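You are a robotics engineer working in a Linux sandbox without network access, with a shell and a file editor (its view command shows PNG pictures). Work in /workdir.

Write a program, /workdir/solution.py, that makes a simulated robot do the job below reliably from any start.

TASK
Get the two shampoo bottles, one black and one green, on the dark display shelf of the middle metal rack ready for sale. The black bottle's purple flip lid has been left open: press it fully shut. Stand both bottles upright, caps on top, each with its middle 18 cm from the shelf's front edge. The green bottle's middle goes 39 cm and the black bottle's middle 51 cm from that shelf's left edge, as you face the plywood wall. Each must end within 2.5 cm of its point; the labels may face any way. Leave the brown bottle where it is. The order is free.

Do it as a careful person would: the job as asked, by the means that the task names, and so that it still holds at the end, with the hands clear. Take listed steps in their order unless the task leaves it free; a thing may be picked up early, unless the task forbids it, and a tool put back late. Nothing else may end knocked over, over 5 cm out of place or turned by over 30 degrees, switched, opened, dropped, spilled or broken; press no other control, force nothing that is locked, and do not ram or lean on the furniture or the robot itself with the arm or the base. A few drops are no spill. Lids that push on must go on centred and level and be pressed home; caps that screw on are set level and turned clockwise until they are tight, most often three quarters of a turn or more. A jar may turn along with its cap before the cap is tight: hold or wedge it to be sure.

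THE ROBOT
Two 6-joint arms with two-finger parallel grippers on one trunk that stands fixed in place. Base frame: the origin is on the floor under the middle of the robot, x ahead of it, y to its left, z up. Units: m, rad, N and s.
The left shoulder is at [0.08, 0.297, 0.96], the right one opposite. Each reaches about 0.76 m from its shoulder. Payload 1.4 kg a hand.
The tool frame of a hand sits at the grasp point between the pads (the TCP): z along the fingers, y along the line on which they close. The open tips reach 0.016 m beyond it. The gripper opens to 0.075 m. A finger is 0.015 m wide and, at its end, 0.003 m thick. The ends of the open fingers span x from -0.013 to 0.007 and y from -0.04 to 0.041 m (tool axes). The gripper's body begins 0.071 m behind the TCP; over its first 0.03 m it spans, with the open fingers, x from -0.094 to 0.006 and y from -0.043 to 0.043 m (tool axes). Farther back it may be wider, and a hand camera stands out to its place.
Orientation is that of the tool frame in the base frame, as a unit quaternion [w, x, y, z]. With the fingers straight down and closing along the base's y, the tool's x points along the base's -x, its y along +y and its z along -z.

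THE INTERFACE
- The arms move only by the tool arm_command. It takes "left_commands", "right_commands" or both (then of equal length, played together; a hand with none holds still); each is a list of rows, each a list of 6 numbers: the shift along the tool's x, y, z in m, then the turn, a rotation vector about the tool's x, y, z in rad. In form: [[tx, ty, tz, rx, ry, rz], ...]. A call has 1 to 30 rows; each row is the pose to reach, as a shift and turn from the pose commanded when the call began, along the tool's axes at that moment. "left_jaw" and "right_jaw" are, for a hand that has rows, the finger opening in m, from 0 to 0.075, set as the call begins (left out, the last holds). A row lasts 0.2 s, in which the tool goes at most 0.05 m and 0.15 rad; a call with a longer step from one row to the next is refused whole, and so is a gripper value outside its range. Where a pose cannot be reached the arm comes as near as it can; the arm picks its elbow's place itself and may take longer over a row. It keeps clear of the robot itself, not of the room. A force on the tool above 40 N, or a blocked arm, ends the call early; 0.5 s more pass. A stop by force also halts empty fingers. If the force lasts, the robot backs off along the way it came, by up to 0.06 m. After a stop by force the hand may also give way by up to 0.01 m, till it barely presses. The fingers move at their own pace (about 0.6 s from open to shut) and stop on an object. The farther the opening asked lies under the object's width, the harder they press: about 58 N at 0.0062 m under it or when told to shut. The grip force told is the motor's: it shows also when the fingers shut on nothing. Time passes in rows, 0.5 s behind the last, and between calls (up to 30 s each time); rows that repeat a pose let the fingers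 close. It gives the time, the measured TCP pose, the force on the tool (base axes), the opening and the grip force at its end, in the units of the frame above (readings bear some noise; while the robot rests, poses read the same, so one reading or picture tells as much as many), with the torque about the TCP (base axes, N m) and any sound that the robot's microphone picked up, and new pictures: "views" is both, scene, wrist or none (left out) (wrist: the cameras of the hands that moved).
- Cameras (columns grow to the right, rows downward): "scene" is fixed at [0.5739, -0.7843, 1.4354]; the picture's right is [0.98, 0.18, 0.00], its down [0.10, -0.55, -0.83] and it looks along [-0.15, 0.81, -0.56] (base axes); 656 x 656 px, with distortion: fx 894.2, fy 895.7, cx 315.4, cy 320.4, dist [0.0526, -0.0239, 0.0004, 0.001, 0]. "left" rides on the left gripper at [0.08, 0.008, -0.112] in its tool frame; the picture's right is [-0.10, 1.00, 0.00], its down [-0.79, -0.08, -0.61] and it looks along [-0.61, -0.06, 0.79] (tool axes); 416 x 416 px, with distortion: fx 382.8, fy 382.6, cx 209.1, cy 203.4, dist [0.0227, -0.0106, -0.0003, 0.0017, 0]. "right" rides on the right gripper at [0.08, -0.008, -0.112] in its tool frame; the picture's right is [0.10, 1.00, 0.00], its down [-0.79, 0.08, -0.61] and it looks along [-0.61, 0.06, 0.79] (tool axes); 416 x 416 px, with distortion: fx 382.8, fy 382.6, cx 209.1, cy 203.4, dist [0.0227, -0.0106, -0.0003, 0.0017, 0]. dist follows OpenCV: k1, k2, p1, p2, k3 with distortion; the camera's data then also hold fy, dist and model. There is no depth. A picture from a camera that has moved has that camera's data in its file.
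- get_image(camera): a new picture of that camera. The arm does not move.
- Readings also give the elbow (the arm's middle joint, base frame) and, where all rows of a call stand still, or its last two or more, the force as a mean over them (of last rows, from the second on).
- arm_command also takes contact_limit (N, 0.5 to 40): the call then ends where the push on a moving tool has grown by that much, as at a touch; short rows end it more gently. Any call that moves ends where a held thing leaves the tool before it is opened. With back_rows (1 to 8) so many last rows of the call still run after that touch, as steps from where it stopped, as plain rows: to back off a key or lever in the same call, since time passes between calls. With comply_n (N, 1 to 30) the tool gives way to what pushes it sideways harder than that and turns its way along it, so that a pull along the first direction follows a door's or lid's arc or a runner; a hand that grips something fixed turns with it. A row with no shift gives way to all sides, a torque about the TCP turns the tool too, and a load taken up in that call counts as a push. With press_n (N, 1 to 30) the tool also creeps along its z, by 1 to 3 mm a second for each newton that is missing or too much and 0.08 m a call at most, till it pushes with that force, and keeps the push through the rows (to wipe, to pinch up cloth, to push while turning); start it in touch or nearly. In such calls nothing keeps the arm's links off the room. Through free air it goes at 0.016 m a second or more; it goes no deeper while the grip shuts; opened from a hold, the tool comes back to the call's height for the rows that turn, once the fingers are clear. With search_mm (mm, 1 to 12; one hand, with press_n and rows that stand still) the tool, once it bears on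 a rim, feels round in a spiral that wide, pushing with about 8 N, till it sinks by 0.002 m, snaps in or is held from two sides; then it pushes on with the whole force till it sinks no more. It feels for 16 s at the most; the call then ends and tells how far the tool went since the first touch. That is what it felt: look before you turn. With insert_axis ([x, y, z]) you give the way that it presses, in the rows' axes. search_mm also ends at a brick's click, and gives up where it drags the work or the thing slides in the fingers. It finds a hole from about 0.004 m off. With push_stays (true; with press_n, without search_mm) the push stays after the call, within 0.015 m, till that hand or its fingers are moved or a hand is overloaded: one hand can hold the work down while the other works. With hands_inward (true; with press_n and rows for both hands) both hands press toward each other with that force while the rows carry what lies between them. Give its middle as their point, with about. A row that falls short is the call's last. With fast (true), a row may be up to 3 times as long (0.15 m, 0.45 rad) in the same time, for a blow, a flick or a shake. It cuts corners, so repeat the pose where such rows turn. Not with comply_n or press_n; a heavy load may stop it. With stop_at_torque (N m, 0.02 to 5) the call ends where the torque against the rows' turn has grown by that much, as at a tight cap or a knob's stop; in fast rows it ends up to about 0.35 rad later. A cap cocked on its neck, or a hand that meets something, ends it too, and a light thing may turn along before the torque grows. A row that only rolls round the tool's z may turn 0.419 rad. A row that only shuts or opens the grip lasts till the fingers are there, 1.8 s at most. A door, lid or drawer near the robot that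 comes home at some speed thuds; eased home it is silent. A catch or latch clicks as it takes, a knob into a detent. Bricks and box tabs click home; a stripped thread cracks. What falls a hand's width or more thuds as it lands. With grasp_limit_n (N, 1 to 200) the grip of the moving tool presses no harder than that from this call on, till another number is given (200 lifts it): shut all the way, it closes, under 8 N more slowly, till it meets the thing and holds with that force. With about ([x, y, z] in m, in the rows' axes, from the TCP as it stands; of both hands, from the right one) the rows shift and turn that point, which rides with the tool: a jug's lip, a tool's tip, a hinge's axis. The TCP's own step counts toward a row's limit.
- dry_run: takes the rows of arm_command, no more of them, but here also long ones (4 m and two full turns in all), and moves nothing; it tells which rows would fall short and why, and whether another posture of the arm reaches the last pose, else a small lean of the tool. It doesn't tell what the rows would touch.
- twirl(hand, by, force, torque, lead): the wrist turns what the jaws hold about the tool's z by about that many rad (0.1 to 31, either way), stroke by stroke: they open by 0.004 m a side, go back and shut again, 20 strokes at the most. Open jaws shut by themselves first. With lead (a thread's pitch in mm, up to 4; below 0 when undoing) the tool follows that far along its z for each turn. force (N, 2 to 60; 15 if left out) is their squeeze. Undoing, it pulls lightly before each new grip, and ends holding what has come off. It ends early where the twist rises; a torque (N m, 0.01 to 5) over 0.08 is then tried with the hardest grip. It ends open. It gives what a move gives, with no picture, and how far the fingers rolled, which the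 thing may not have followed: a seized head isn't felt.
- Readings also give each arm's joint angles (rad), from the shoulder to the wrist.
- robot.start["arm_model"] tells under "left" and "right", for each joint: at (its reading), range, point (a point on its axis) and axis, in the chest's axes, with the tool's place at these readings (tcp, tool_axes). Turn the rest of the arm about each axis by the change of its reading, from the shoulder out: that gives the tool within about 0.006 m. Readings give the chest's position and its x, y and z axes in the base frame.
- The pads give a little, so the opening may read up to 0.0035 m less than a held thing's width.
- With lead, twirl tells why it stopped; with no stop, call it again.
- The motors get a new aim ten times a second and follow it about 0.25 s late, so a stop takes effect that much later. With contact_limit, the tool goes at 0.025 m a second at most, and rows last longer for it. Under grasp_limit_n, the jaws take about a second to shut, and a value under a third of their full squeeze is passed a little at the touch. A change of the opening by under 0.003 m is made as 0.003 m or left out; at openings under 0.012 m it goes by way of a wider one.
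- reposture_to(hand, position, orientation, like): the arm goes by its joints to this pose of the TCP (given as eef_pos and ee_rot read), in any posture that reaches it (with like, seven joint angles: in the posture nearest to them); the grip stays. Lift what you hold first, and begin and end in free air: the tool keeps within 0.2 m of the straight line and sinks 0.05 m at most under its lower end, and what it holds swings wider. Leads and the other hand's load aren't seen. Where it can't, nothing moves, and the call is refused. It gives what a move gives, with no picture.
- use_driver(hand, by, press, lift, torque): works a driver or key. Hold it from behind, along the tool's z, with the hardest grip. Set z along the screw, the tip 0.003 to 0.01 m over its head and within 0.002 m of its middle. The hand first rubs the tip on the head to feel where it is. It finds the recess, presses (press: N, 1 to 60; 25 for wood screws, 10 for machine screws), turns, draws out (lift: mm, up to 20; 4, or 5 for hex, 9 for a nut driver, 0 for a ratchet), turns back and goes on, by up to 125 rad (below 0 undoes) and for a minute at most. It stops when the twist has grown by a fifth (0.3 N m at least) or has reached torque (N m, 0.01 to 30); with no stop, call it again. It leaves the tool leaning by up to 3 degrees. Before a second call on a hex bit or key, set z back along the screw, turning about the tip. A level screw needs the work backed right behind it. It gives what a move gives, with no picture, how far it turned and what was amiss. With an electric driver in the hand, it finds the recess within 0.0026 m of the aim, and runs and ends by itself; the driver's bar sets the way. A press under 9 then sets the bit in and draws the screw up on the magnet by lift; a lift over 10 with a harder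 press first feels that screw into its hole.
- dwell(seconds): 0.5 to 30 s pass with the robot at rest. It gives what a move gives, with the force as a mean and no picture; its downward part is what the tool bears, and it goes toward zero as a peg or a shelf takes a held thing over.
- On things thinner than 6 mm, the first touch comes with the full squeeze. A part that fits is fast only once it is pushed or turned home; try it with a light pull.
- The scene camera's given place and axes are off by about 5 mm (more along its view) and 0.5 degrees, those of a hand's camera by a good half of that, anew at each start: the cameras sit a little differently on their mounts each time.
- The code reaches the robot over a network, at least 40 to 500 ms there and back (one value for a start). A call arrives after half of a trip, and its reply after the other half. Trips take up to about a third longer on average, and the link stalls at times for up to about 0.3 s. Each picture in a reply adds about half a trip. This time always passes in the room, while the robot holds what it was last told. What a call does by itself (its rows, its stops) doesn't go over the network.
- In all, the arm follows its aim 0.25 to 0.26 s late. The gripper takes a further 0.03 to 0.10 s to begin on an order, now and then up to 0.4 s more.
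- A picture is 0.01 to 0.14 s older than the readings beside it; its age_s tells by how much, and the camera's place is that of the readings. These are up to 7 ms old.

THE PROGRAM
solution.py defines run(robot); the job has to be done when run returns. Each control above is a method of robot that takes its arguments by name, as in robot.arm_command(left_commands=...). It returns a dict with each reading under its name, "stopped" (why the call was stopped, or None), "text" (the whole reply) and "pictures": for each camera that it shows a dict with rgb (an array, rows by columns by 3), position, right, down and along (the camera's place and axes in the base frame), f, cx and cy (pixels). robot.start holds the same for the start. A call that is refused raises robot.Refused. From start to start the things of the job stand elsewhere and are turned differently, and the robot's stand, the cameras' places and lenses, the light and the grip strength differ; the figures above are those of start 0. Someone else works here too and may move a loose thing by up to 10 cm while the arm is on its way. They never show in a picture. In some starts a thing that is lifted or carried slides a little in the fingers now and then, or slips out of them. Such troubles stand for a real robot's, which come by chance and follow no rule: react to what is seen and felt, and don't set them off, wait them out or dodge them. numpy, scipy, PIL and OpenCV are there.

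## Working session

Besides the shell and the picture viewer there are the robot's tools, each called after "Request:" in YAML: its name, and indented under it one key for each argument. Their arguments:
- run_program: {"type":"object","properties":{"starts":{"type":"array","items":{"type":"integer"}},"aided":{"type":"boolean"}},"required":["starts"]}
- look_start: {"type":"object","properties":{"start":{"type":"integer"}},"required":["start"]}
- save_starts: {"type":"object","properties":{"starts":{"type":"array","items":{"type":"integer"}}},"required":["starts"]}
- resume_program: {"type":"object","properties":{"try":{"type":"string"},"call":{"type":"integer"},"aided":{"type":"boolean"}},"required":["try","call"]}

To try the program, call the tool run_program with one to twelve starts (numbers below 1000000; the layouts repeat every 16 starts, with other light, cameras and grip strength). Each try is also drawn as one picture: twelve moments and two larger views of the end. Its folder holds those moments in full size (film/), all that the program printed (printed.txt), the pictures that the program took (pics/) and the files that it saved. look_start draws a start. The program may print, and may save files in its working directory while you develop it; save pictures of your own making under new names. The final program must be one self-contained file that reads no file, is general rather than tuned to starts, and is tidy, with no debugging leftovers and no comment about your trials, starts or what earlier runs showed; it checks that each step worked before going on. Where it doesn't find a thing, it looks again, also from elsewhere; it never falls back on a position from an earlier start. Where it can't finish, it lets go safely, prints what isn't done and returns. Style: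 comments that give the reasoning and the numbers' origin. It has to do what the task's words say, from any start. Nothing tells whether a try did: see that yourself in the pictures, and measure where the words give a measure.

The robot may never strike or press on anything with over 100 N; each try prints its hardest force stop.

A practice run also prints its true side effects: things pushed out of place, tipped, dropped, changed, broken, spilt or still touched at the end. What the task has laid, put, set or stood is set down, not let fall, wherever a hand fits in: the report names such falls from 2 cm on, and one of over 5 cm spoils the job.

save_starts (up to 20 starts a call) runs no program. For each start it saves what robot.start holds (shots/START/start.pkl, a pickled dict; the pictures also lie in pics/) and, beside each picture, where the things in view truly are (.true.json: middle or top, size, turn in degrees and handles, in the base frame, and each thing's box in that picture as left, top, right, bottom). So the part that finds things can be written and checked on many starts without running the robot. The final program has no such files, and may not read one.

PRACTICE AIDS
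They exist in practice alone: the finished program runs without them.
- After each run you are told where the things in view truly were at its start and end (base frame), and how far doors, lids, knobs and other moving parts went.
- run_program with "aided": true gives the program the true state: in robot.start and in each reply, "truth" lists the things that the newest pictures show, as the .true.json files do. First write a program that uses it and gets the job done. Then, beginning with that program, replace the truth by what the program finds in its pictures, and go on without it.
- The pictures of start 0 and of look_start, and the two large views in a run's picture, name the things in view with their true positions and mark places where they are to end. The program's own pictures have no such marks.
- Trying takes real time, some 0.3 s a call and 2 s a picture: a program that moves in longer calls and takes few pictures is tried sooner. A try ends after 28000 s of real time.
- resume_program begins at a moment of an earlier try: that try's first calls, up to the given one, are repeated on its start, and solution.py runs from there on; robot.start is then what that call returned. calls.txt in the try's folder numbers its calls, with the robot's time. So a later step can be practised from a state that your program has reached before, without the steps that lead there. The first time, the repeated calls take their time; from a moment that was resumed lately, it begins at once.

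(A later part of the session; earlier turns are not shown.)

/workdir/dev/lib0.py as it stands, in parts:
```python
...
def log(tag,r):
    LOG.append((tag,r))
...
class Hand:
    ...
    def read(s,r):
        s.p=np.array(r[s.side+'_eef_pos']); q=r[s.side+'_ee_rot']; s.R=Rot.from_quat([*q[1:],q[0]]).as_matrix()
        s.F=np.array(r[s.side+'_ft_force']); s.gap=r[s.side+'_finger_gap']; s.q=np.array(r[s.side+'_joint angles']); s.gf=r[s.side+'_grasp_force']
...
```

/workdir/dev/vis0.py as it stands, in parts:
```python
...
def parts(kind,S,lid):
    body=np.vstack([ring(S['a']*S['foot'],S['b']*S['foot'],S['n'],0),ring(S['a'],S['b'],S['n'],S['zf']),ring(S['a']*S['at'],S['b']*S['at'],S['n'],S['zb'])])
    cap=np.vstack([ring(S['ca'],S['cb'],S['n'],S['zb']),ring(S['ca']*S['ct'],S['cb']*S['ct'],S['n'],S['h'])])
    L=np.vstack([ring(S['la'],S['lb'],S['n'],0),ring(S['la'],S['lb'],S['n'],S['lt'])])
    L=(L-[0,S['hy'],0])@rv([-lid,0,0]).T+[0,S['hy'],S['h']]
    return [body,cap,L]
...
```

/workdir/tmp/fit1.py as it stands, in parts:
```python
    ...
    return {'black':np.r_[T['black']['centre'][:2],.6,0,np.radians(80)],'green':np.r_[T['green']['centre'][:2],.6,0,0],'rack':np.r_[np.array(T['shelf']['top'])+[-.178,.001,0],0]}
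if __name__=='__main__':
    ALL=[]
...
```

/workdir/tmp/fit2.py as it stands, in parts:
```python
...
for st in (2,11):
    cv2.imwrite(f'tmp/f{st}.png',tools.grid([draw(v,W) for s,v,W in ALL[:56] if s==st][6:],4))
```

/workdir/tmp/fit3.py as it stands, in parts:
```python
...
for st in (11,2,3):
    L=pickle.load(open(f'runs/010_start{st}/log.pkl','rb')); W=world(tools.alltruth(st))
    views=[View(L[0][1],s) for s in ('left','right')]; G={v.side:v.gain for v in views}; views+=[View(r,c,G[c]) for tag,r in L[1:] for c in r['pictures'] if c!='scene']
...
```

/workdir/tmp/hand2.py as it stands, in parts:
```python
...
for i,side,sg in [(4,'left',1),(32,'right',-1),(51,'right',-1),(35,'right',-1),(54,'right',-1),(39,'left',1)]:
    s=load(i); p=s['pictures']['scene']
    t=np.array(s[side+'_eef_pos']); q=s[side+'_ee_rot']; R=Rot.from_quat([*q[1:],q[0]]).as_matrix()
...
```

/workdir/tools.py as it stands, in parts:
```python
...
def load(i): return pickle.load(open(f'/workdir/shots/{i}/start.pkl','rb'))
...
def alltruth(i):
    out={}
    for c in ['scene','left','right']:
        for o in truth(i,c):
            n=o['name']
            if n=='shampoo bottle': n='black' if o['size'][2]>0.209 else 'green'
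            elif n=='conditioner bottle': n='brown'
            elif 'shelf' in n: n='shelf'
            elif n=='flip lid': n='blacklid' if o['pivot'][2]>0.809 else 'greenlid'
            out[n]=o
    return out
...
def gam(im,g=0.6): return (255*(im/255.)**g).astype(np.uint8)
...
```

View /workdir/tmp/w.png

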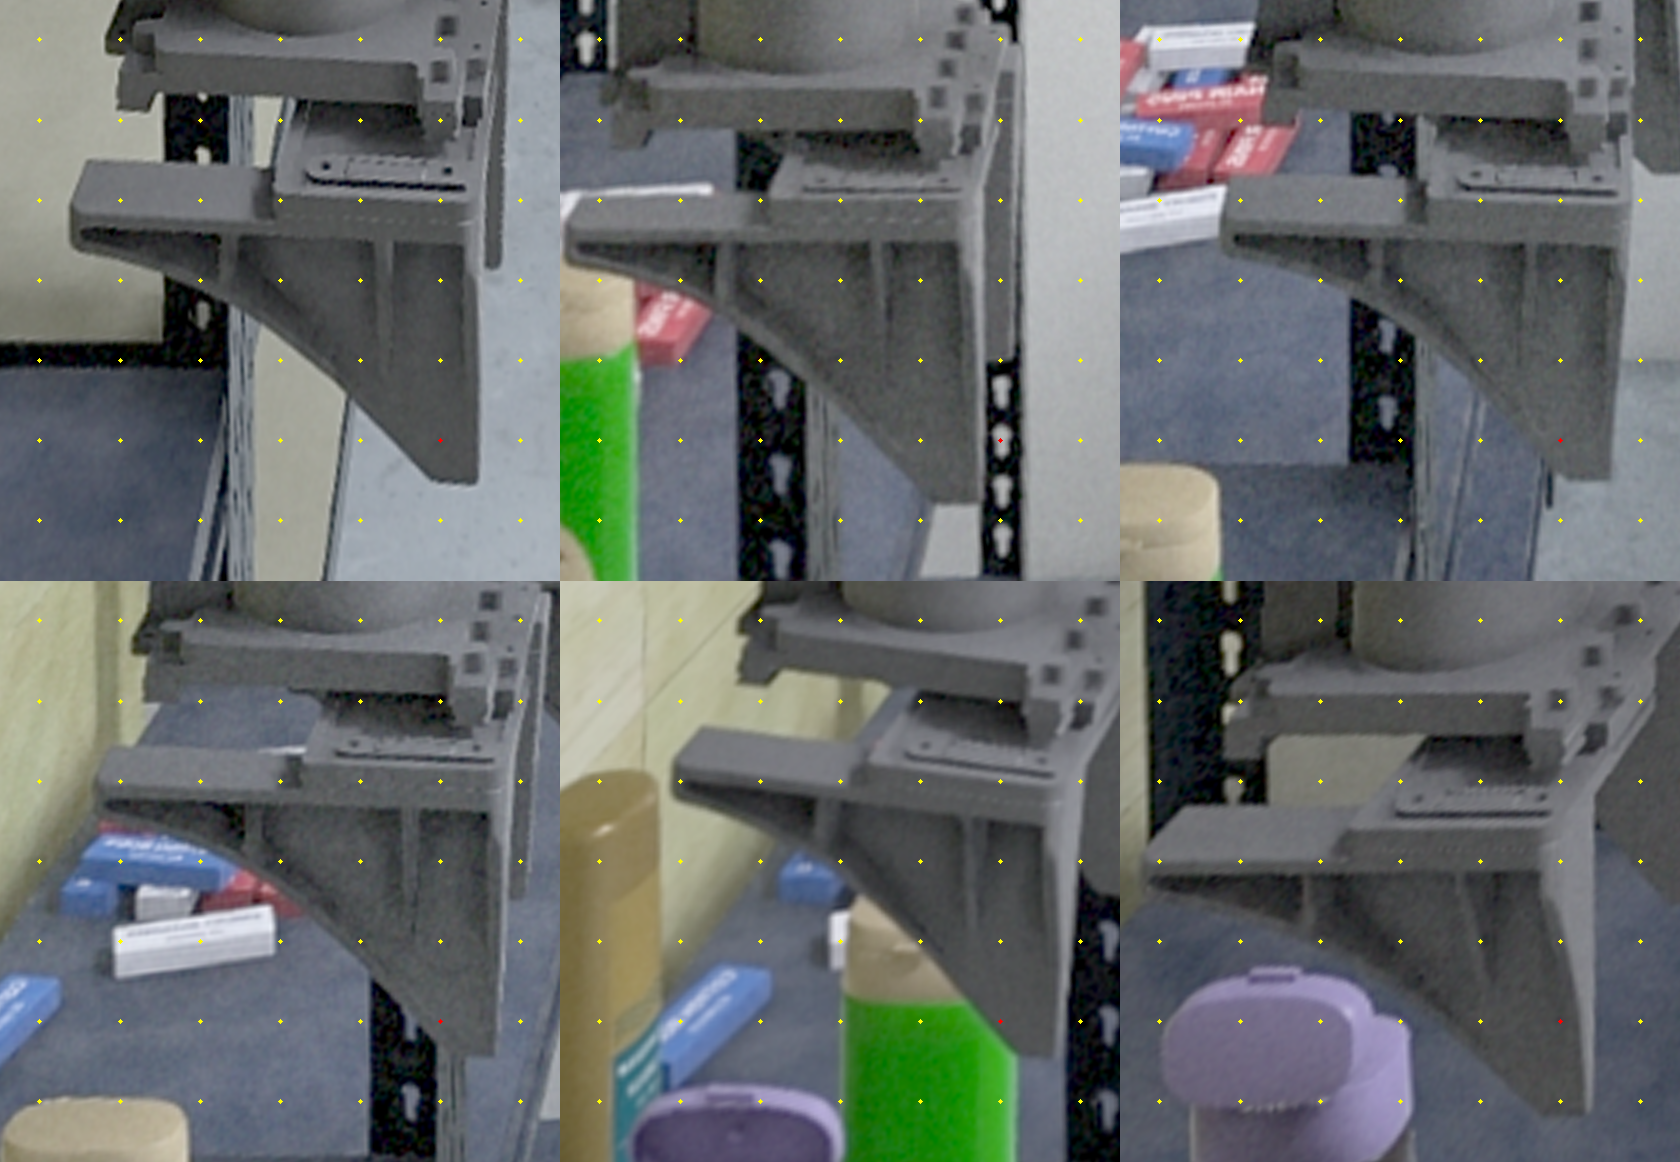

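```bash
cd /workdir; mkdir -p src; cat > src/a_geometry.py <<'EOF'
"""Shuts the black shampoo bottle's flip lid and stands both bottles on their spots on the shelf.

The arms read their own pose up to 6 degrees and 2 cm wrong, and a bottle this slim tips over
at 9 degrees. So every wrist picture is fitted with a model of the rack and the bottles, and one
filter learns from the fits both where the things stand and how each arm errs. Each step is
planned on that picture of the world and checked with new pictures.

Units are m, rad, N and s. A pose is a 4 x 4 matrix in the base frame; a twist is a shift
followed by a rotation vector.
"""
import itertools

import cv2
import numpy as np

SIDES = {"left": 1, "right": -1}
UP = np.array([0.0, 0.0, 1.0])
DEG = np.pi / 180


class GiveUp(Exception):
    """A step that cannot be done safely."""


# ---------------------------------------------------------------------------- poses

def rot(vector):
    return cv2.Rodrigues(np.array(vector, float))[0]


def rotvec(matrix):
    return cv2.Rodrigues(np.ascontiguousarray(matrix))[0].ravel()


def frame(position, axes):
    pose = np.eye(4)
    pose[:3, :3], pose[:3, 3] = axes, position
    return pose


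def place(pose, points):
    return np.asarray(points, float) @ pose[:3, :3].T + pose[:3, 3]


def shifted(pose, shift):
    return frame(pose[:3, 3] + shift, pose[:3, :3])


def twisted(pose, twist):
    return frame(pose[:3, 3] + twist[:3], rot(twist[3:]) @ pose[:3, :3])


def twist_to(goal, pose):
    return np.r_[goal[:3, 3] - pose[:3, 3], rotvec(goal[:3, :3] @ pose[:3, :3].T)]


def hand_pose(position, pitch, yaw=0.0):
    """Fingers leaning forward from straight down by pitch, heading yaw, closing level."""
    return frame(position, rot(UP * yaw) @ rot([0, -pitch, 0]) @ np.diag([-1.0, 1, -1]))


def read_pose(reply, side):
    w, *axis = reply[side + "_ee_rot"]
    sine = np.linalg.norm(axis)
    return frame(reply[side + "_eef_pos"], rot(np.array(axis) / sine * 2 * np.arctan2(sine, w)))


class Chain:
    """An arm's kinematics, from the robot's own arm model."""
    JOINTS = [0, 1, 3, 4, 5, 6]  # the third of the seven readings belongs to no joint

    def __init__(self, start, side):
        model = start["arm_model"][side]
        chest = frame(start["chest position"], np.array(start["chest axes"]).T)
        self.rest, self.range = (np.array(model[key])[self.JOINTS] for key in ("at", "range"))
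        self.points = place(chest, model["point"])[self.JOINTS]
        self.axes = np.array(model["axis"])[self.JOINTS] @ chest[:3, :3].T
        self.axes /= np.linalg.norm(self.axes, axis=1)[:, None]
        u, _, vt = np.linalg.svd(np.array(model["tool_axes"]).T)
        self.tool = chest @ frame(model["tcp"], u @ vt)

    def forward(self, q):
        """The tool's pose, its twist for each joint's turn, and a point on each joint."""
        link, points, axes = np.eye(4), [], []
        for point, axis, angle in zip(self.points, self.axes, q - self.rest):
            points.append(place(link, point))
            axes.append(link[:3, :3] @ axis)
            turn = rot(axis * angle)
            link = link @ frame(point - turn @ point, turn)
        pose, points, axes = link @ self.tool, np.array(points), np.array(axes)
        return pose, np.vstack([np.cross(axes, pose[:3, 3] - points).T, axes.T]), points

    def inverse(self, pose, q=None):
        """Joint angles that reach the pose, or None."""
        q = self.rest if q is None else q
        for _ in range(25):
            now, jacobian, _ = self.forward(q)
            miss = twist_to(pose, now)
            if np.abs(miss).max() < 3e-4:
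                return q
            step = np.linalg.solve(jacobian.T @ jacobian + 1e-5 * np.eye(6), jacobian.T @ miss)
            q = np.clip(q + step * min(1, 0.5 / np.abs(step).max()), *self.range.T)
        return None


# ---------------------------------------------------------------------------- the things

# The rack, measured in pictures. Its frame lies at the middle of the shelf's front edge.
SHELF_WIDTH, SHELF_DEPTH, POST_WIDTH = 0.90, 0.349, 0.04
POST_INNER = 0.4105
# The spots: 18 cm from the front edge, 39 and 51 cm from the left edge.
SPOTS = {"green": (0.18, SHELF_WIDTH / 2 - 0.39, 0), "black": (0.18, SHELF_WIDTH / 2 - 0.51, 0)}


class Bottle:
    """A bottle as convex parts, each a stack of rounded rings (half length, half width, height)
    in a frame under its middle, with x along its flat faces."""
    SQUARENESS = 2.75  # the rings are superellipses with this exponent

    def __init__(self, parts, hinge=None):
        self.colours = [colour for colour, _ in parts]
        self.rings = [np.array(rings) for _, rings in parts]
        angle = np.linspace(0, 2 * np.pi, 40, endpoint=False)
        self.parts = [np.vstack([np.c_[self.rim(angle) * (a, b), np.full(40, z)] for a, b, z in rings])
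                      for rings in self.rings]
        self.half = np.vstack(self.rings)[:, :2].max(0)
        self.height = np.vstack(self.rings)[:, 2].max()
        self.hinge = None if hinge is None else np.array(hinge)

    @classmethod
    def rim(cls, angle):
        way = np.stack([np.cos(angle), np.sin(angle)], -1)
        return way / np.linalg.norm(way, cls.SQUARENESS, axis=-1, keepdims=True)

    def swung(self, points, angle):
        """Points of the shut lid, with the lid opened by the angle."""
        return (points - self.hinge) @ rot([-angle, 0, 0]).T + self.hinge


# Sizes fitted to the bottles' outlines in wrist pictures. The third part is the flip lid.
BODY, CAP, LID = 0, 1, 2
BOTTLES = {
    "black": Bottle([("black", [(.0292, .0156, 0), (.0328, .0175, .0137), (.0331, .0177, .1835)]),
                     ("purple", [(.0324, .0181, .1835), (.0318, .0177, .211)]),
                     ("purple", [(.0321, .0170, .211), (.0321, .0170, .2196)])], hinge=(0, .018, .211)),
    "green": Bottle([("green", [(.0265, .0155, 0), (.0316, .0184, .0114), (.0316, .0184, .1874)]),
                     ("beige", [(.0308, .0178, .1874), (.0297, .0168, .2138)])]),
    "brown": Bottle([("brown", [(.0220, .0310, .025), (.0220, .0310, .200), (.0180, .0260, .213)]),
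                     ("teal", [(.0210, .0300, 0), (.0210, .0300, .025)])]),
}
EOF
cat > src/b_vision.py <<'EOF'


# ---------------------------------------------------------------------------- pictures

def ramp(value, low, high):
    return np.clip((value - low) / (high - low), 0, 1).astype(np.float32)


def sample(image, pixels, beyond=0):
    pixels = pixels.astype(np.float32)
    return cv2.remap(image, pixels[..., 0], pixels[..., 1], cv2.INTER_LINEAR, borderValue=beyond)


def white_balance(rgb):
    """Gains that turn the gripper's rail, which fills a wrist picture's last rows, grey."""
    rail = np.median(rgb[385:, 60:360].reshape(-1, 3), 0) + 4.0
    return (rail[1] / rail).astype(np.float32)


def inside(polygon, pixels, margin):
    """Which pixels lie in a convex polygon grown by the margin."""
    sides = np.roll(polygon, -1, 0) - polygon
    normals = np.c_[sides[:, 1], -sides[:, 0]] / np.maximum(np.linalg.norm(sides, axis=1), 1e-9)[:, None]
    return (pixels @ normals.T - np.sum(polygon * normals, 1)).max(1) < margin


# A finger's corners in the tool frame, y counted outward from its pad.
FINGER = np.array([(.008, 0, .018), (-.012, 0, .018), (.008, .004, .018), (.008, .020, -.045),
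                   (.008, .026, -.075), (.008, 0, -.075), (-.094, 0, -.05), (-.094, .02, -.075)])


class Picture:
    """A wrist picture, its colours sorted into those of the things, and the readings beside it."""

    def __init__(self, reply, side, gain):
        self.side, self.data = side, reply["pictures"][side]
        self.tool = read_pose(reply, side)
        self.q = np.array(reply[side + "_joint angles"])[Chain.JOINTS]
        self.opening = reply[side + "_finger_gap"]
        axes = np.array([self.data[key] for key in ("right", "down", "along")]).T
        self.mount = np.linalg.inv(self.tool) @ frame(self.data["position"], axes)

        rgb = self.data["rgb"].astype(np.float32)
        self.tones = np.sqrt(cv2.GaussianBlur(rgb, (0, 0), 0.6) * gain + 4)
        # Log ratios to the green channel do not change with exposure. As (red, blue): gripper
        # (0, 0), plywood (.02, -.3), beige (.13, -.34), brown (.2, -.8), purple (.13, .39),
        # shelf (-.12, .2), black bottle (.1, 0), green bottle below (-1, -1).
        logs = np.log((cv2.GaussianBlur(rgb, (0, 0), 1.0) + 4) * gain)
        light = logs[..., 1]
        red, blue = logs[..., 0] - light, logs[..., 2] - light
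        warm = ramp(red + 0.08 * blue, 0.04, 0.08)
        self.colours = {
            "green": ramp(np.minimum(-red, -blue), 0.3, 0.6),
            "beige": warm * ramp(blue, -0.12, -0.24) * ramp(blue, -0.6, -0.5),
            "black": ramp(red, -0.02, 0.05) * ramp(np.abs(blue), 0.22, 0.14) * ramp(light, 4.3, 4.0),
            "purple": ramp(red, 0.0, 0.07) * ramp(blue, 0.16, 0.28),
            "brown": ramp(red, 0.06, 0.12) * ramp(blue, -0.45, -0.58),
            "teal": ramp(red, -0.35, -0.5) * ramp(blue, -0.3, -0.15),
            "wood": (1 - warm) * ramp(blue, -0.14, -0.22) * ramp(red, -0.15, -0.08) * ramp(light, 3.7, 4.1),
            "shelf": ramp(blue, -0.2, -0.1) * ramp(red, 0.02, -0.02) * ramp(red, -0.45, -0.35),
            "post": ramp(light, 3.7, 3.3),
        }
        hidden = np.zeros(light.shape, np.uint8)
        hidden[318:] = 1  # the gripper's body
        for sign in (1, -1):
            corners = self.project(self.mount, (FINGER + (0, self.opening / 2, 0)) * (1, sign, 1))
            cv2.fillConvexPoly(hidden, cv2.convexHull(corners.astype(np.int32)), 1)
        self.hidden = cv2.dilate(hidden, np.ones((11, 11), np.uint8)).astype(np.float32)

    def project(self, camera, points):
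        seen = (points - camera[:3, 3]) @ camera[:3, :3]
        depth = np.maximum(seen[..., 2], 0.01)
        x, y = np.clip(seen[..., 0] / depth, -1.5, 1.5), np.clip(seen[..., 1] / depth, -1.5, 1.5)
        k1, k2, p1, p2, k3 = self.data["dist"]
        r = x * x + y * y
        grow = 1 + r * (k1 + r * (k2 + r * k3))
        return np.stack([self.data["f"] * (x * grow + 2 * p1 * x * y + p2 * (r + 2 * x * x)) + self.data["cx"],
                         self.data["fy"] * (y * grow + p1 * (r + 2 * y * y) + 2 * p2 * x * y) + self.data["cy"]], -1)

    def shows(self, pixels):
        return sample(self.hidden, np.atleast_3d(pixels.T).T, 1).reshape(pixels.shape[:-1]) < 0.01

    def find_edges(self, pixels, normals, inner, outer, reach):
        """Looks along each normal for the sharpest edge with the inner colour behind it and the
        outer one (None: any other) ahead. Gives which were found, and how many pixels out."""
        band = 6
        steps = np.arange(-reach - band, reach + band + 1)
        line = pixels[:, None] + steps[:, None] * normals[:, None]
        behind = sample(self.colours[inner], line)
        ahead = sample(self.colours[outer], line) if outer else 1 - behind
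        tones, shown = sample(self.tones, line), self.shows(line)
        slope = np.zeros(behind.shape)
        slope[:, 1:-1] = np.linalg.norm(tones[:, 2:] - tones[:, :-2], axis=2)
        at = np.arange(band, len(steps) - band)
        # Ranks rather than means, since print, glare and blur spoil single pixels.
        fits = (np.sort([behind[:, at - d] for d in range(1, band + 1)], 0)[-2]
                * np.sort([ahead[:, at + d] for d in range(2, band + 1)], 0)[2 if outer else 1]
                * (shown[:, at - 3] & shown[:, at + 3]))
        peak = (slope[:, at] >= slope[:, at - 1]) & (slope[:, at] > slope[:, at + 1]) & (fits > 0.4)
        score = peak * fits * slope[:, at] * (1 - 0.3 * (steps[at] / (reach + 1)) ** 2)
        rows, best = np.arange(len(pixels)), score.argmax(1) + band
        before, top, after = (slope[rows, best + d] for d in (-1, 0, 1))
        return score.max(1) > 0.3, steps[best] + 0.5 * (before - after) / np.minimum(before - 2 * top + after, -1e-6)

    def outline(self, camera, pose, points):
        """A convex part's outline: its polygon, and every 4 pixels a point of the part and a normal."""
        pixels = self.project(camera, place(pose, points))
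        first = cv2.convexHull(pixels.astype(np.float32), returnPoints=False)[:, 0]
        second = np.roll(first, -1)
        sides = pixels[second] - pixels[first]
        lengths = np.maximum(np.linalg.norm(sides, axis=1), 1e-9)
        starts = np.r_[0, np.cumsum(lengths)]
        along = np.arange(0, starts[-1], 4.0)
        k = np.searchsorted(starts, along, "right") - 1
        # Even steps in the picture are uneven ones in space.
        depth = np.maximum((place(pose, points) - camera[:3, 3]) @ camera[:3, 2], 0.01)
        share = (along - starts[k]) / lengths[k]
        share = (share / depth[second[k]] / (share / depth[second[k]] + (1 - share) / depth[first[k]]))[:, None]
        return (pixels[first], points[first[k]] * (1 - share) + points[second[k]] * share,
                np.c_[sides[k, 1], -sides[k, 0]] / lengths[k, None])
EOF
cat > src/c_world.py <<'EOF'


# ---------------------------------------------------------------------------- the world

# The filter's unknowns and how far each may be off at first.
# An arm: six joint offsets, a shift and a turn of the tool, a shift of the shoulder, a twist that
# belongs to the present posture alone, and the camera's shift on its mount.
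JOINT, TOOL, SHOULDER, LOCAL, MOUNT = slice(0, 6), slice(6, 12), slice(12, 15), slice(15, 21), slice(21, 24)
ARM_DOUBT = np.repeat([.02, .04, .008, .02, .008, .002, .006, .002], 3)
# The rack: x, y, z and heading, from about where a robot stands to work at it.
RACK_GUESS, RACK_DOUBT = np.array([0.40, -0.04, 0.60, 0]), np.array([.06, .08, .015, .03])
# A bottle: x, y, height over the shelf, two leans, heading and its lid's angle.
STANDING = np.array([.05, .05, 1e-4, 1e-4, 1e-4, .3, 1e-4])
PLACEMENT, LID_ANGLE = [0, 1, 5], 6
JUMP_DOUBT = np.array([.04, .04, .3])  # what someone else may do to x, y and heading
SIZES = {"left": 24, "right": 24, "rack": 4, **{name: 7 for name in BOTTLES},
         **{name + " jump": 3 for name in BOTTLES}}
AT = {name: np.arange(end - size, end) for (name, size), end in zip(SIZES.items(), np.cumsum(list(SIZES.values())))}
EDGE_NOISE = 3.0  # pixels; an edge's points err together, so each counts for little

# The rack's sharp edges against the plywood: points, the way to the plywood, the colour before it.
RACK_EDGES = [(np.linspace((SHELF_DEPTH, -.40, 0), (SHELF_DEPTH, .40, 0), 110), (1, 0, 0), "shelf")] + [
    (np.linspace((SHELF_DEPTH, sign * POST_INNER, .02), (SHELF_DEPTH, sign * POST_INNER, .45), 80),
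     (0, -sign, 0), "post") for sign in SIDES.values()]


def rack_pose(x):
    return frame(x[AT["rack"][:3]], rot(UP * x[AT["rack"][3]]))


def bottle_pose(x, name, part=BODY):
    own = x[AT[name]]
    own[PLACEMENT] += x[AT[name + " jump"]]
    pose = frame(own[:3] + UP * x[AT["rack"][2]], rot([*own[3:5], 0]) @ rot(UP * own[5]))
    if part == LID:
        hinge, swing = BOTTLES[name].hinge, rot([-own[LID_ANGLE], 0, 0])
        pose = pose @ frame(hinge - swing @ hinge, swing)
    return pose


class World:
    """An iterated Kalman filter over the arms' errors and the places of the rack and the bottles."""

    def __init__(self, chains):
        self.chains = chains
        doubt = np.concatenate([ARM_DOUBT, ARM_DOUBT, RACK_DOUBT] + [STANDING] * 3 + [JUMP_DOUBT] * 3)
        self.x, self.cov = np.zeros(len(doubt)), np.diag(doubt ** 2)
        self.x[AT["rack"]] = RACK_GUESS
        self.last = {}         # where each hand took its last picture
        self.known = set()     # the bottles whose place is known
        self.rack_points = np.zeros(len(RACK_EDGES), int)  # how much of each edge has been seen

    def pose(self, name, part=BODY):
        return rack_pose(self.x) if name == "rack" else bottle_pose(self.x, name, part)

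    def doubt(self, name):
        return np.sqrt(np.diag(self.cov)[AT[name]])

    def reset(self, index, value, doubt):
        self.cov[index, :] = self.cov[:, index] = 0
        self.x[index], self.cov[index, index] = value, np.square(doubt)

    def loosen(self, index, doubt):
        self.cov[index, index] += np.square(doubt)

    # -- the arms

    def kinship(self, side, tool):
        """How much of the last picture's own twist still holds at this pose."""
        if side not in self.last:
            return 0.0
        way = twist_to(tool, self.last[side])
        return 0.95 * np.exp(-np.linalg.norm(way[:3]) / 0.2 - np.linalg.norm(way[3:]) / 0.8)

    def true_tool(self, side, tool, q, x=None):
        """Where a tool that reads so truly is, and its twist for each of the arm's unknowns."""
        chain, own = self.chains[side], (self.x if x is None else x)[AT[side]]
        bent, jacobian, _ = chain.forward(q + own[JOINT])
        effect = np.zeros((6, len(own)))
        effect[:, TOOL], effect[:3, SHOULDER] = np.kron(np.eye(2), tool[:3, :3]), np.eye(3)
        effect[:, LOCAL] = np.eye(6) * (self.kinship(side, tool) if x is None else 1)
        pose = twisted(twisted(tool, twist_to(bent, chain.forward(q)[0])), effect @ own)
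        effect[:, JOINT] = jacobian
        return pose, effect

    def camera(self, picture, x):
        """The camera's true pose, and its twist about its own centre for each of the arm's unknowns."""
        tool, effect = self.true_tool(picture.side, picture.tool, picture.q, x)
        camera = tool @ shifted(picture.mount, x[AT[picture.side][MOUNT]])
        effect[:3] += np.cross(effect[3:].T, camera[:3, 3] - tool[:3, 3]).T
        effect[:3, MOUNT] = tool[:3, :3]
        return camera, effect

    # -- fitting a picture

    def expected_edges(self, picture, x, names):
        """For each part of each thing: the points of its outline that should show, and their normals."""
        camera = self.camera(picture, x)[0]
        outlines = {(name, part): picture.outline(camera, bottle_pose(x, name, part), points)
                    for name in names for part, points in enumerate(BOTTLES[name].parts)}
        distance = {name: np.linalg.norm((bottle_pose(x, name) - camera)[:2, 3]) for name in names}
        distance["rack"] = np.inf
        for part, (points, way, _) in enumerate(RACK_EDGES):
            pixels, beyond = (picture.project(camera, place(rack_pose(x), points + np.multiply(way, step)))
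                              for step in (0, 0.01))
            along = np.gradient(pixels, axis=0)
            normals = np.c_[along[:, 1], -along[:, 0]] / np.maximum(np.linalg.norm(along, axis=1), 1e-9)[:, None]
            outlines["rack", part] = None, points, normals * np.sign(np.sum(normals * (beyond - pixels), 1))[:, None]
        edges = {}
        for (name, part), (_, points, normals) in outlines.items():
            pixels = picture.project(camera, place(self.part_pose(x, name, part), points))
            keep = ((pixels > 4) & (pixels < len(picture.hidden) - 5)).all(1)
            for (other, piece), (polygon, _, _) in outlines.items():
                if other != "rack" and distance[other] < distance[name]:
                    keep &= ~inside(polygon, pixels, 4)
                elif other == name != "rack" and piece != part and piece != BODY:
                    keep &= ~inside(polygon, pixels, 1.5)
            if keep.any():
                edges[name, part] = points[keep], normals[keep], pixels[keep]
        return edges

    @staticmethod
    def part_pose(x, name, part):
        return rack_pose(x) if name == "rack" else bottle_pose(x, name, part)

    def linearise(self, picture, x, edges):
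        """How far each model point lies beyond its edge, in pixels, and how the unknowns change that."""
        camera, effect = self.camera(picture, x)
        result = {}
        for (name, part), (points, normals, found) in edges.items():
            pose = self.part_pose(x, name, part)
            points = place(pose, points)
            rays = points - camera[:3, 3]
            seen = rays @ camera[:3, :3]
            push = np.c_[normals, -np.sum(normals * seen[:, :2], 1) / seen[:, 2]] @ camera[:3, :3].T
            push *= picture.data["f"] / seen[:, 2:]
            rows = np.zeros((len(points), len(x)))
            rows[:, AT[picture.side]] = -np.c_[push, np.cross(rays, push)] @ effect
            turn = np.cross(points - self.part_pose(x, name, BODY)[:3, 3], push)
            if name == "rack":
                rows[:, AT[name]] = np.c_[push, turn[:, 2]]
            else:
                rows[:, AT[name][:6]] = np.c_[push, turn]
                rows[:, AT[name + " jump"]] = rows[:, AT[name][PLACEMENT]]
                rows[:, AT["rack"][2]] = push[:, 2]
                if part == LID:
                    rows[:, AT[name][LID_ANGLE]] = -np.cross(points - place(pose, BOTTLES[name].hinge), push) @ pose[:3, 0]
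            result[name, part] = np.sum((picture.project(camera, points) - found) * normals, 1), rows
        return result

    def fit(self, picture, x, names):
        """Draws the model onto the picture's edges, looking ever less far for them. Gives the
        unknowns, their covariance and for each part (points that lie on an edge, points that should)."""
        prior = np.linalg.inv(self.cov)
        steady = self.cov.copy()
        for name in BOTTLES:
            steady[AT[name + " jump"], AT[name + " jump"]] = 0
        reach = {key: 8 + 3 * np.sqrt(np.median(np.sum(rows @ steady * rows, 1)))
                 for key, (_, rows) in self.linearise(picture, x, self.expected_edges(picture, x, names)).items()}
        information, support = prior, {}
        for share in (1, 1, 0.6, 0.35, 0.2, 0.1, 0):
            edges, scale, support = {}, {}, {}
            for (name, part), (points, normals, pixels) in self.expected_edges(picture, x, names).items():
                colours = (RACK_EDGES[part][2], "wood") if name == "rack" else (BOTTLES[name].colours[part], None)
                far = int(max(4, share * min(reach.get((name, part), 20), 90 if name == "rack" else 30)))
                found, out = picture.find_edges(pixels, normals, *colours, far)
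                support[name, part] = np.array([np.sum(found & (np.abs(out) < 2)), picture.shows(pixels).sum()])
                if found.any():
                    edges[name, part] = points[found], normals[found], (pixels + normals * out[:, None])[found]
                    scale[name, part] = max(1.5, far / 2)
            for _ in range(3):
                information, pull = prior.copy(), prior @ (x - self.x)
                for key, (miss, rows) in self.linearise(picture, x, edges).items():
                    weight = 1 / (1 + (miss / scale[key]) ** 2) ** 2 / max(EDGE_NOISE, scale[key]) ** 2
                    information += rows.T @ (weight[:, None] * rows)
                    pull += rows.T @ (weight * miss)
                x = x - np.linalg.solve(information, pull)
        return x, np.linalg.inv(information), support

    def search(self, picture, x, name):
        """The place on the shelf at which an upright bottle best explains the colours, or None."""
        bottle, camera = BOTTLES[name], self.camera(picture, x)[0]
        grid = np.stack(np.meshgrid(np.arange(-.04, SHELF_DEPTH + .04, .007), np.arange(-.47, .47, .007), 0), -1)
        feet = place(rack_pose(x), grid.reshape(-1, 3))
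        bearing = np.arctan2(camera[1, 3] - feet[:, 1], camera[0, 3] - feet[:, 0])
        facing = np.arctan2(np.sin(bearing) * bottle.half[1], np.cos(bearing) * bottle.half[0])
        score = np.zeros(len(feet))
        for part, levels in ((BODY, 7), (CAP, 2)):
            low, high = bottle.rings[part][[0, -1], 2]
            colour = cv2.GaussianBlur(picture.colours[bottle.colours[part]], (0, 0), 2)
            # Three points of each ring face the camera and should have the colour; two lie beside it.
            for height, (angle, size) in itertools.product(low + (np.arange(levels) + .5) / levels * (high - low),
                                                           ((0, 1), (.8, 1), (-.8, 1), (1.57, 1.5), (-1.57, 1.5))):
                points = feet + np.c_[Bottle.rim(facing + angle) * bottle.half * size, np.full(len(feet), height)]
                pixels = picture.project(camera, points)
                value = sample(colour, pixels[None])[0]
                score += picture.shows(pixels) * (1 + part) * (value - 0.3 if size == 1 else -value)
        return feet[score.argmax(), :2] if score.max() > 5 else None

    def search_lid(self, picture, x, name):
        """The lid's angle at which it covers the most of its colour outside the cap, and little else."""
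        bottle, camera, x = BOTTLES[name], self.camera(picture, x)[0], x.copy()
        gain = (picture.colours[bottle.colours[LID]] - 0.4) * (1 - picture.hidden)
        cv2.fillConvexPoly(gain, picture.outline(camera, bottle_pose(x, name), bottle.parts[CAP])[0].astype(np.int32), 0)
        angles, scores = np.arange(0, 170, 5) * DEG, []
        for x[AT[name][LID_ANGLE]] in angles:
            polygon = picture.outline(camera, bottle_pose(x, name, LID), bottle.parts[LID])[0]
            scores.append(np.sum(gain * cv2.fillConvexPoly(np.zeros_like(gain), polygon.astype(np.int32), 1)))
        return angles[np.argmax(scores)]

    def see(self, picture):
        """Takes a picture in. Gives the bottles that it shows for sure."""
        local, keep = AT[picture.side][LOCAL], self.kinship(picture.side, picture.tool)
        self.x[local] *= keep
        self.cov[local, :] *= keep
        self.cov[:, local] *= keep
        self.loosen(local, ARM_DOUBT[LOCAL] * np.sqrt(1 - keep ** 2))
        self.last[picture.side] = picture.tool

        def tally(name):
            return sum((count for (thing, _), count in support.items() if thing == name), np.zeros(2))

        def sure(name, least=25):
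            return tally(name)[0] >= max(least, 0.55 * tally(name)[1])

        # First each bottle is followed from where it stood; one that isn't there is searched for.
        names = set(self.known)
        x, cov, support = self.fit(picture, self.x, names)
        missed = {name for name in names if tally(name)[1] >= 70 and tally(name)[0] < 0.35 * tally(name)[1]}
        start, fresh = x.copy(), set()
        for name in BOTTLES:
            if not sure(name):
                start[AT[name]], start[AT[name + " jump"]] = self.x[AT[name]], 0
                spot = self.search(picture, x, name)
                if spot is not None:
                    if name not in self.known:
                        self.reset(AT[name][PLACEMENT], [*spot, 0], STANDING[PLACEMENT] / 10)
                        start[AT[name]] = self.x[AT[name]]
                    start[AT[name + " jump"][:2]] = spot - start[AT[name][:2]]
                    fresh.add(name)
        if fresh:
            names |= fresh
            x, cov, support = self.fit(picture, start, names)
        seen = {name for name in names if sure(name, 40 if name in fresh else 25)}
        if any(tally(name)[0] for name in names - seen):
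            start = x.copy()
            for name in names - seen:
                start[AT[name]], start[AT[name + " jump"]] = self.x[AT[name]], 0
            x, cov, support = self.fit(picture, start, seen)
        self.x, self.cov, self.support = x, (cov + cov.T) / 2, support

        # A jump too small to be told from none is taken as none, which ties the pictures together.
        self.jumps = {}
        for name in sorted(BOTTLES, key=self.jump_size):
            jump, own = AT[name + " jump"], AT[name][PLACEMENT]
            self.jumps[name] = self.jump_size(name)
            if name not in seen or (name in self.known and self.jump_size(name) < 16):
                gain = self.cov[:, jump] @ np.linalg.inv(self.cov[np.ix_(jump, jump)])
                self.x, self.cov = self.x - gain @ self.x[jump], self.cov - gain @ self.cov[jump]
            else:
                self.x[own] += self.x[jump]
                self.cov[own] += self.cov[jump]
                self.cov[:, own] += self.cov[:, jump]
            self.reset(jump, 0, JUMP_DOUBT)
        self.known = (self.known - missed) | seen
        self.rack_points += [support.get(("rack", part), (0, 0))[0] for part in range(len(RACK_EDGES))]
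        return seen

    def jump_size(self, name):
        """The square of a bottle's jump in standard deviations."""
        jump = AT[name + " jump"]
        return self.x[jump] @ np.linalg.solve(self.cov[np.ix_(jump, jump)], self.x[jump])
EOF
cat > tmp/rep.py <<'EOF'
import sys,time; sys.path.insert(0,'/workdir')
import tools,pickle
exec(''.join(open(f'/workdir/src/{f}.py').read() for f in ('a_geometry','b_vision','c_world')))
np.set_printoptions(precision=1,suppress=True,linewidth=200)
def draw(W,pic,tag=''):
    im=tools.gam(pic.data['rgb'][:,:,::-1]).copy(); im[pic.hidden>0]=im[pic.hidden>0]*0.75
    for (name,part),(P,n,uv) in W.expected_edges(pic,W.x,W.known).items():
        for u,v in uv: cv2.circle(im,(int(round(u*16)),int(round(v*16))),14,(0,0,255) if name!='rack' else (0,255,255),-1,cv2.LINE_AA,4)
    cv2.putText(im,tag,(5,405),0,0.5,(0,255,255),1); return im
def status(W,T):
    rk=W.pose('rack'); o=np.array(T['shelf']['top'])+[-.178,.001,0]; s=f"rk{(rk[:3,3]-o)*1000} {W.x[AT['rack'][3]]/DEG:.1f}"
    for n in BOTTLES:
        if n in W.known:
            p=place(np.linalg.inv(rk),W.pose(n)[:3,3])[:2]
            s+=f" {n[:3]}{((p-(np.array(T[n]['centre'])-o)[:2]) if n in T else p)*1000} {W.x[AT[n][5]]/DEG:.0f}"
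    return s+f" lid{W.x[AT['black'][6]]/DEG:.0f}"
def sup(W):
    d={}
    for (n,p),c in W.support.items():
        k=n[:3] if n!='rack' else f'r{p}'; d[k]=d.get(k,0)+c
    return ' '.join(f'{k}:{c[0]}/{c[1]}' for k,c in d.items() if c[1])+' J'+str([int(W.jumps[n]) for n in BOTTLES])
if __name__=='__main__':
  for st in map(int,sys.argv[1:]):
    L=pickle.load(open(f'runs/010_start{st}/log.pkl','rb')); T=tools.alltruth(st); S=L[0][1]
    for _,r in L:
        for o in r['truth']:
            if o['name']=='conditioner bottle': T['brown']=o
    W=World({s:Chain(S,s) for s in SIDES}); W.reset(AT['black'][[6]],80*DEG,.3); G={s:white_balance(S['pictures'][s]['rgb']) for s in SIDES}; ims=[]
    order=[1,18,2,19,3,20]+list(range(4,18))+list(range(21,35))
    for k in order:
        tag,r=L[k]
        for c in r['pictures']:
            t=time.time(); pic=Picture(r,c,G[c]); seen=W.see(pic)
            print(k,c[0],f'{time.time()-t:.1f}s',status(W,T),'|',sup(W)); ims.append(draw(W,pic,f'{k} {sorted(seen)}'))
    cv2.imwrite(f'tmp/f{st}.png',tools.grid(ims[:6]+ims[6::5][:6],4))
EOF
python3 tmp/rep.py 11
```

```text
1 r 0.2s rk[ 26.4 -15.4   3. ] 0.3 lid80 | r0:52/52 r2:37/37 J[0, 0, 0]
18 l 0.3s rk[20.   3.1 -2.5] 0.3 bla[ -3.5 -10.5] -19 gre[-0.8 -2.4] -1 bro[ 0.3 -2.4] 0 lid80 | bla:69/97 gre:74/85 bro:60/78 r0:24/26 r1:52/52 J[16, 0, 1]
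2 r 0.2s rk[17.8  8.3 -3.3] 0.5 bla[ -2.7 -11. ] -19 gre[-0.3 -2.9] -1 bro[ 0.3 -2.6] 0 lid80 | r0:16/22 J[0, 0, 0]
19 l 0.1s rk[19.7  6.7  0.3] 0.3 bla[ -3.8 -11.5] -20 gre[-1.2 -3. ] -1 bro[-0.2 -2.7] 1 lid80 | bla:41/49 gre:55/66 bro:34/50 r0:12/12 r1:13/13 J[0, 0, 0]
3 r 0.2s rk[14.8  9.9 -0.8] -0.0 bla[-10.5  13.6] -3 gre[-0.5 -3.4] -1 bro[-0.  -2.8] 0 lid80 | bla:62/83 r0:35/40 J[19, 0, 0]
20 l 0.2s rk[2.2 9.2 0.1] -0.7 bla[-0.4 -4.2] -2 gre[ 0.4 -2.8] -2 bro[ 0.2 -2.3] -1 lid78 | gre:45/55 bla:63/91 r0:41/45 J[3, 0, 0]
4 r 0.2s rk[ 0.4  8.3 -0.8] -0.2 bla[ 0.8 -4.4] -7 gre[ 1.  -1.6] -1 bro[ 0.5 -1.7] -1 lid77 | gre:91/108 bla:75/109 r0:33/34 J[10, 1, 0]
5 r 0.2s rk[ 0.6  5.  -1. ] -0.1 bla[ 1.7 -0.7] -1 gre[ 1.2 -0.7] -1 bro[ 0.7 -1.4] -1 lid80 | gre:88/106 bla:137/153 r0:30/33 J[16, 3, 0]
6 r 0.2s rk[ 0.4  4.7 -1.2] -0.0 bla[ 1.8 -0.4] -1 gre[ 1.5 -0.6] -0 bro[ 0.8 -1.3] -2 lid80 | gre:89/108 bla:144/160 r0:26/28 J[0, 0, 0]
7 r 0.1s rk[-0.6  4.4  2.6] -0.0 bla[ 1.5 -0.5] -0 gre[ 1.4 -0.6] -0 bro[ 0.7 -1.4] -2 lid80 | gre:50/60 bla:121/152 r0:21/21 J[3, 4, 0]
8 r 0.2s rk[0.5 0.6 2.6] 0.1 bla[1.1 1.5] -0 gre[0.9 1.6] -0 bro[ 0.9 -0.4] -2 lid80 | gre:96/109 bla:123/129 r0:34/35 r1:23/24 J[0, 1, 0]
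9 r 0.1s rk[ 0.6 -0.3  3.1] 0.2 bla[0.9 1.7] -0 gre[0.9 1.8] -0 bro[ 0.9 -0.3] -2 lid80 | gre:58/65 bla:135/148 r0:21/23 J[0, 2, 0]
10 r 0.2s rk[ 1.1 -2.   3.3] 0.3 bla[0.9 1.7] -0 gre[0.9 1.9] -0 bro[ 0.9 -0.3] -2 lid80 | gre:36/45 bla:124/156 r0:26/28 J[1, 0, 0]
11 r 0.1s rk[ 0.4 -2.6  3.1] 0.2 bla[0.9 1.8] -0 gre[0.9 1.9] -0 bro[ 0.9 -0.2] -2 lid80 | gre:59/63 bla:131/149 r0:21/22 J[1, 0, 0]
12 r 0.2s rk[ 0.2 -2.7  2.2] 0.2 bla[-1.2 -1.6] -9 gre[0.9 2.1] 0 bro[ 0.9 -0.2] -2 lid80 | gre:62/99 bla:99/131 r0:44/45 r1:7/8 J[39, 1, 0]
13 r 0.1s rk[ 0.2 -2.6  2.6] 0.2 bla[0.4 1.8] 1 gre[0.8 2. ] 0 bro[ 0.9 -0.2] -2 lid80 | gre:27/47 bla:156/186 r0:43/51 J[34, 1, 0]
14 r 0.3s rk[ 0.5 -2.9  1. ] 0.2 bla[0.6 2. ] 1 gre[0.8 2.1] 0 bro[ 0.9 -0.2] -2 lid80 | bla:130/183 r0:47/65 J[1, 0, 0]
15 r 0.3s rk[ 0.4 -3.1  1.2] 0.2 bla[0.9 1.9] 1 gre[0.9 2.2] 0 bro[ 0.5 -0.2] -4 lid80 | bla:117/179 bro:35/49 r0:51/53 J[2, 0, 1]
16 r 0.2s rk[-0.  -3.1  0.8] 0.2 bla[1.7 2.5] 1 gre[0.9 2.3] 0 bro[ 0.8 -0.2] -3 lid80 | gre:28/51 bla:119/176 r0:44/58 J[1, 3, 0]
17 r 0.1s rk[-0.1 -3.1  0.5] 0.1 bla[0.8 1.8] 1 gre[1.  2.3] 0 bro[ 1.  -0.2] -3 lid80 | gre:60/79 bla:81/110 r0:28/29 J[11, 0, 0]
21 l 0.2s rk[ 0.7 -3.4  0.1] -0.1 bla[-1.5 -3.2] -14 gre[0.7 2. ] -0 bro[ 0.8 -0.3] -3 lid80 | gre:71/102 bla:80/129 r0:49/56 J[44, 0, 0]
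22 l 0.3s rk[ 1.  -2.6 -0.1] -0.2 bla[-1.8 -3.7] -15 gre[0.5 1.4] -0 bro[0.4 0.5] 3 lid80 | gre:112/118 bro:49/65 r0:21/35 r1:7/9 J[0, 0, 5]
23 l 0.3s rk[ 1.  -2.7 -0.3] -0.2 bla[-1.7 -3.6] -15 gre[0.4 1.4] -0 bro[0.2 1.2] 3 lid80 | gre:111/120 bro:51/70 r0:27/35 r1:13/15 J[0, 0, 3]
24 l 0.3s rk[ 0.9 -2.6 -0.3] -0.2 bla[-1.7 -3.6] -15 gre[0.3 1.2] -0 bro[0.2 1.2] 2 lid80 | gre:110/119 bro:51/64 r0:22/35 r1:7/10 J[0, 1, 0]
25 l 0.3s rk[ 0.8 -2.2 -0.3] -0.2 bla[-1.8 -3.8] -15 gre[0.3 1.1] -0 bro[0.2 1.2] 1 lid80 | gre:117/126 bro:53/68 r0:17/27 J[0, 2, 1]
26 l 0.3s rk[ 0.7 -2.1 -0.2] -0.3 bla[-1.7 -3.8] -15 gre[0.2 1. ] -0 bro[0.1 1.3] 1 lid80 | gre:109/117 bro:48/64 r0:23/37 r1:9/11 J[0, 1, 0]
27 l 0.3s rk[ 0.3 -1.5 -0.2] -0.2 bla[-1.9 -4. ] -15 gre[0.1 0.9] -0 bro[-0.   1.2] 1 lid80 | gre:109/118 bro:71/99 r0:23/30 J[0, 0, 0]
28 l 0.2s rk[ 0.1 -1.2 -0.3] -0.3 bla[-1.5 -1.2] -3 gre[-0.   0.8] -0 bro[-0.   1.2] 0 lid80 | gre:109/117 bro:51/67 bla:57/103 r0:21/23 r1:4/7 J[17, 0, 0]
29 l 0.2s rk[ 0.5 -1.3 -0.5] -0.3 bla[-1.7 -3.2] -14 gre[0.1 4.9] 11 bro[-0.   1.1] 0 lid80 | gre:54/84 bro:31/51 bla:71/125 r0:51/53 J[21, 37, 0]
30 l 0.3s rk[ 1.3 -0.6 -0.4] -0.1 bla[-2.6 -5.7] -14 gre[-0.3  3.1] 9 bro[-0.   0.7] 5 lid80 | gre:119/137 bro:76/104 r0:33/46 r1:28/29 J[0, 10, 4]
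31 l 0.3s rk[ 1.3 -0.1 -0.6] -0.1 bla[-3.2 -5.8] -14 gre[-0.9  2.8] 9 bro[0.  0.5] 6 lid80 | gre:134/140 bro:79/106 r0:29/44 r1:35/35 J[0, 0, 3]
32 l 0.3s rk[ 1.4  0.6 -0.3] -0.1 bla[-3.7 -6.1] -14 gre[-1.5  2.4] 9 bro[0.1 0.3] 6 lid80 | gre:80/138 bro:83/105 r0:25/30 r1:39/40 J[0, 1, 4]
33 l 0.3s rk[ 1.2  1.  -0.2] -0.1 bla[-3.9 -6.6] -14 gre[-1.8  1.9] 9 bro[0.2 0.1] 5 lid80 | gre:132/139 bro:82/105 r0:28/44 r1:36/36 J[0, 2, 2]
34 l 0.2s rk[ 1.2  1.  -0.4] -0.1 bla[-3.7 -6.6] -15 gre[-2.1 -1.1] -1 bro[0.2 0.1] 5 lid80 | gre:74/99 bla:87/128 r0:49/57 J[1, 21, 0]
```

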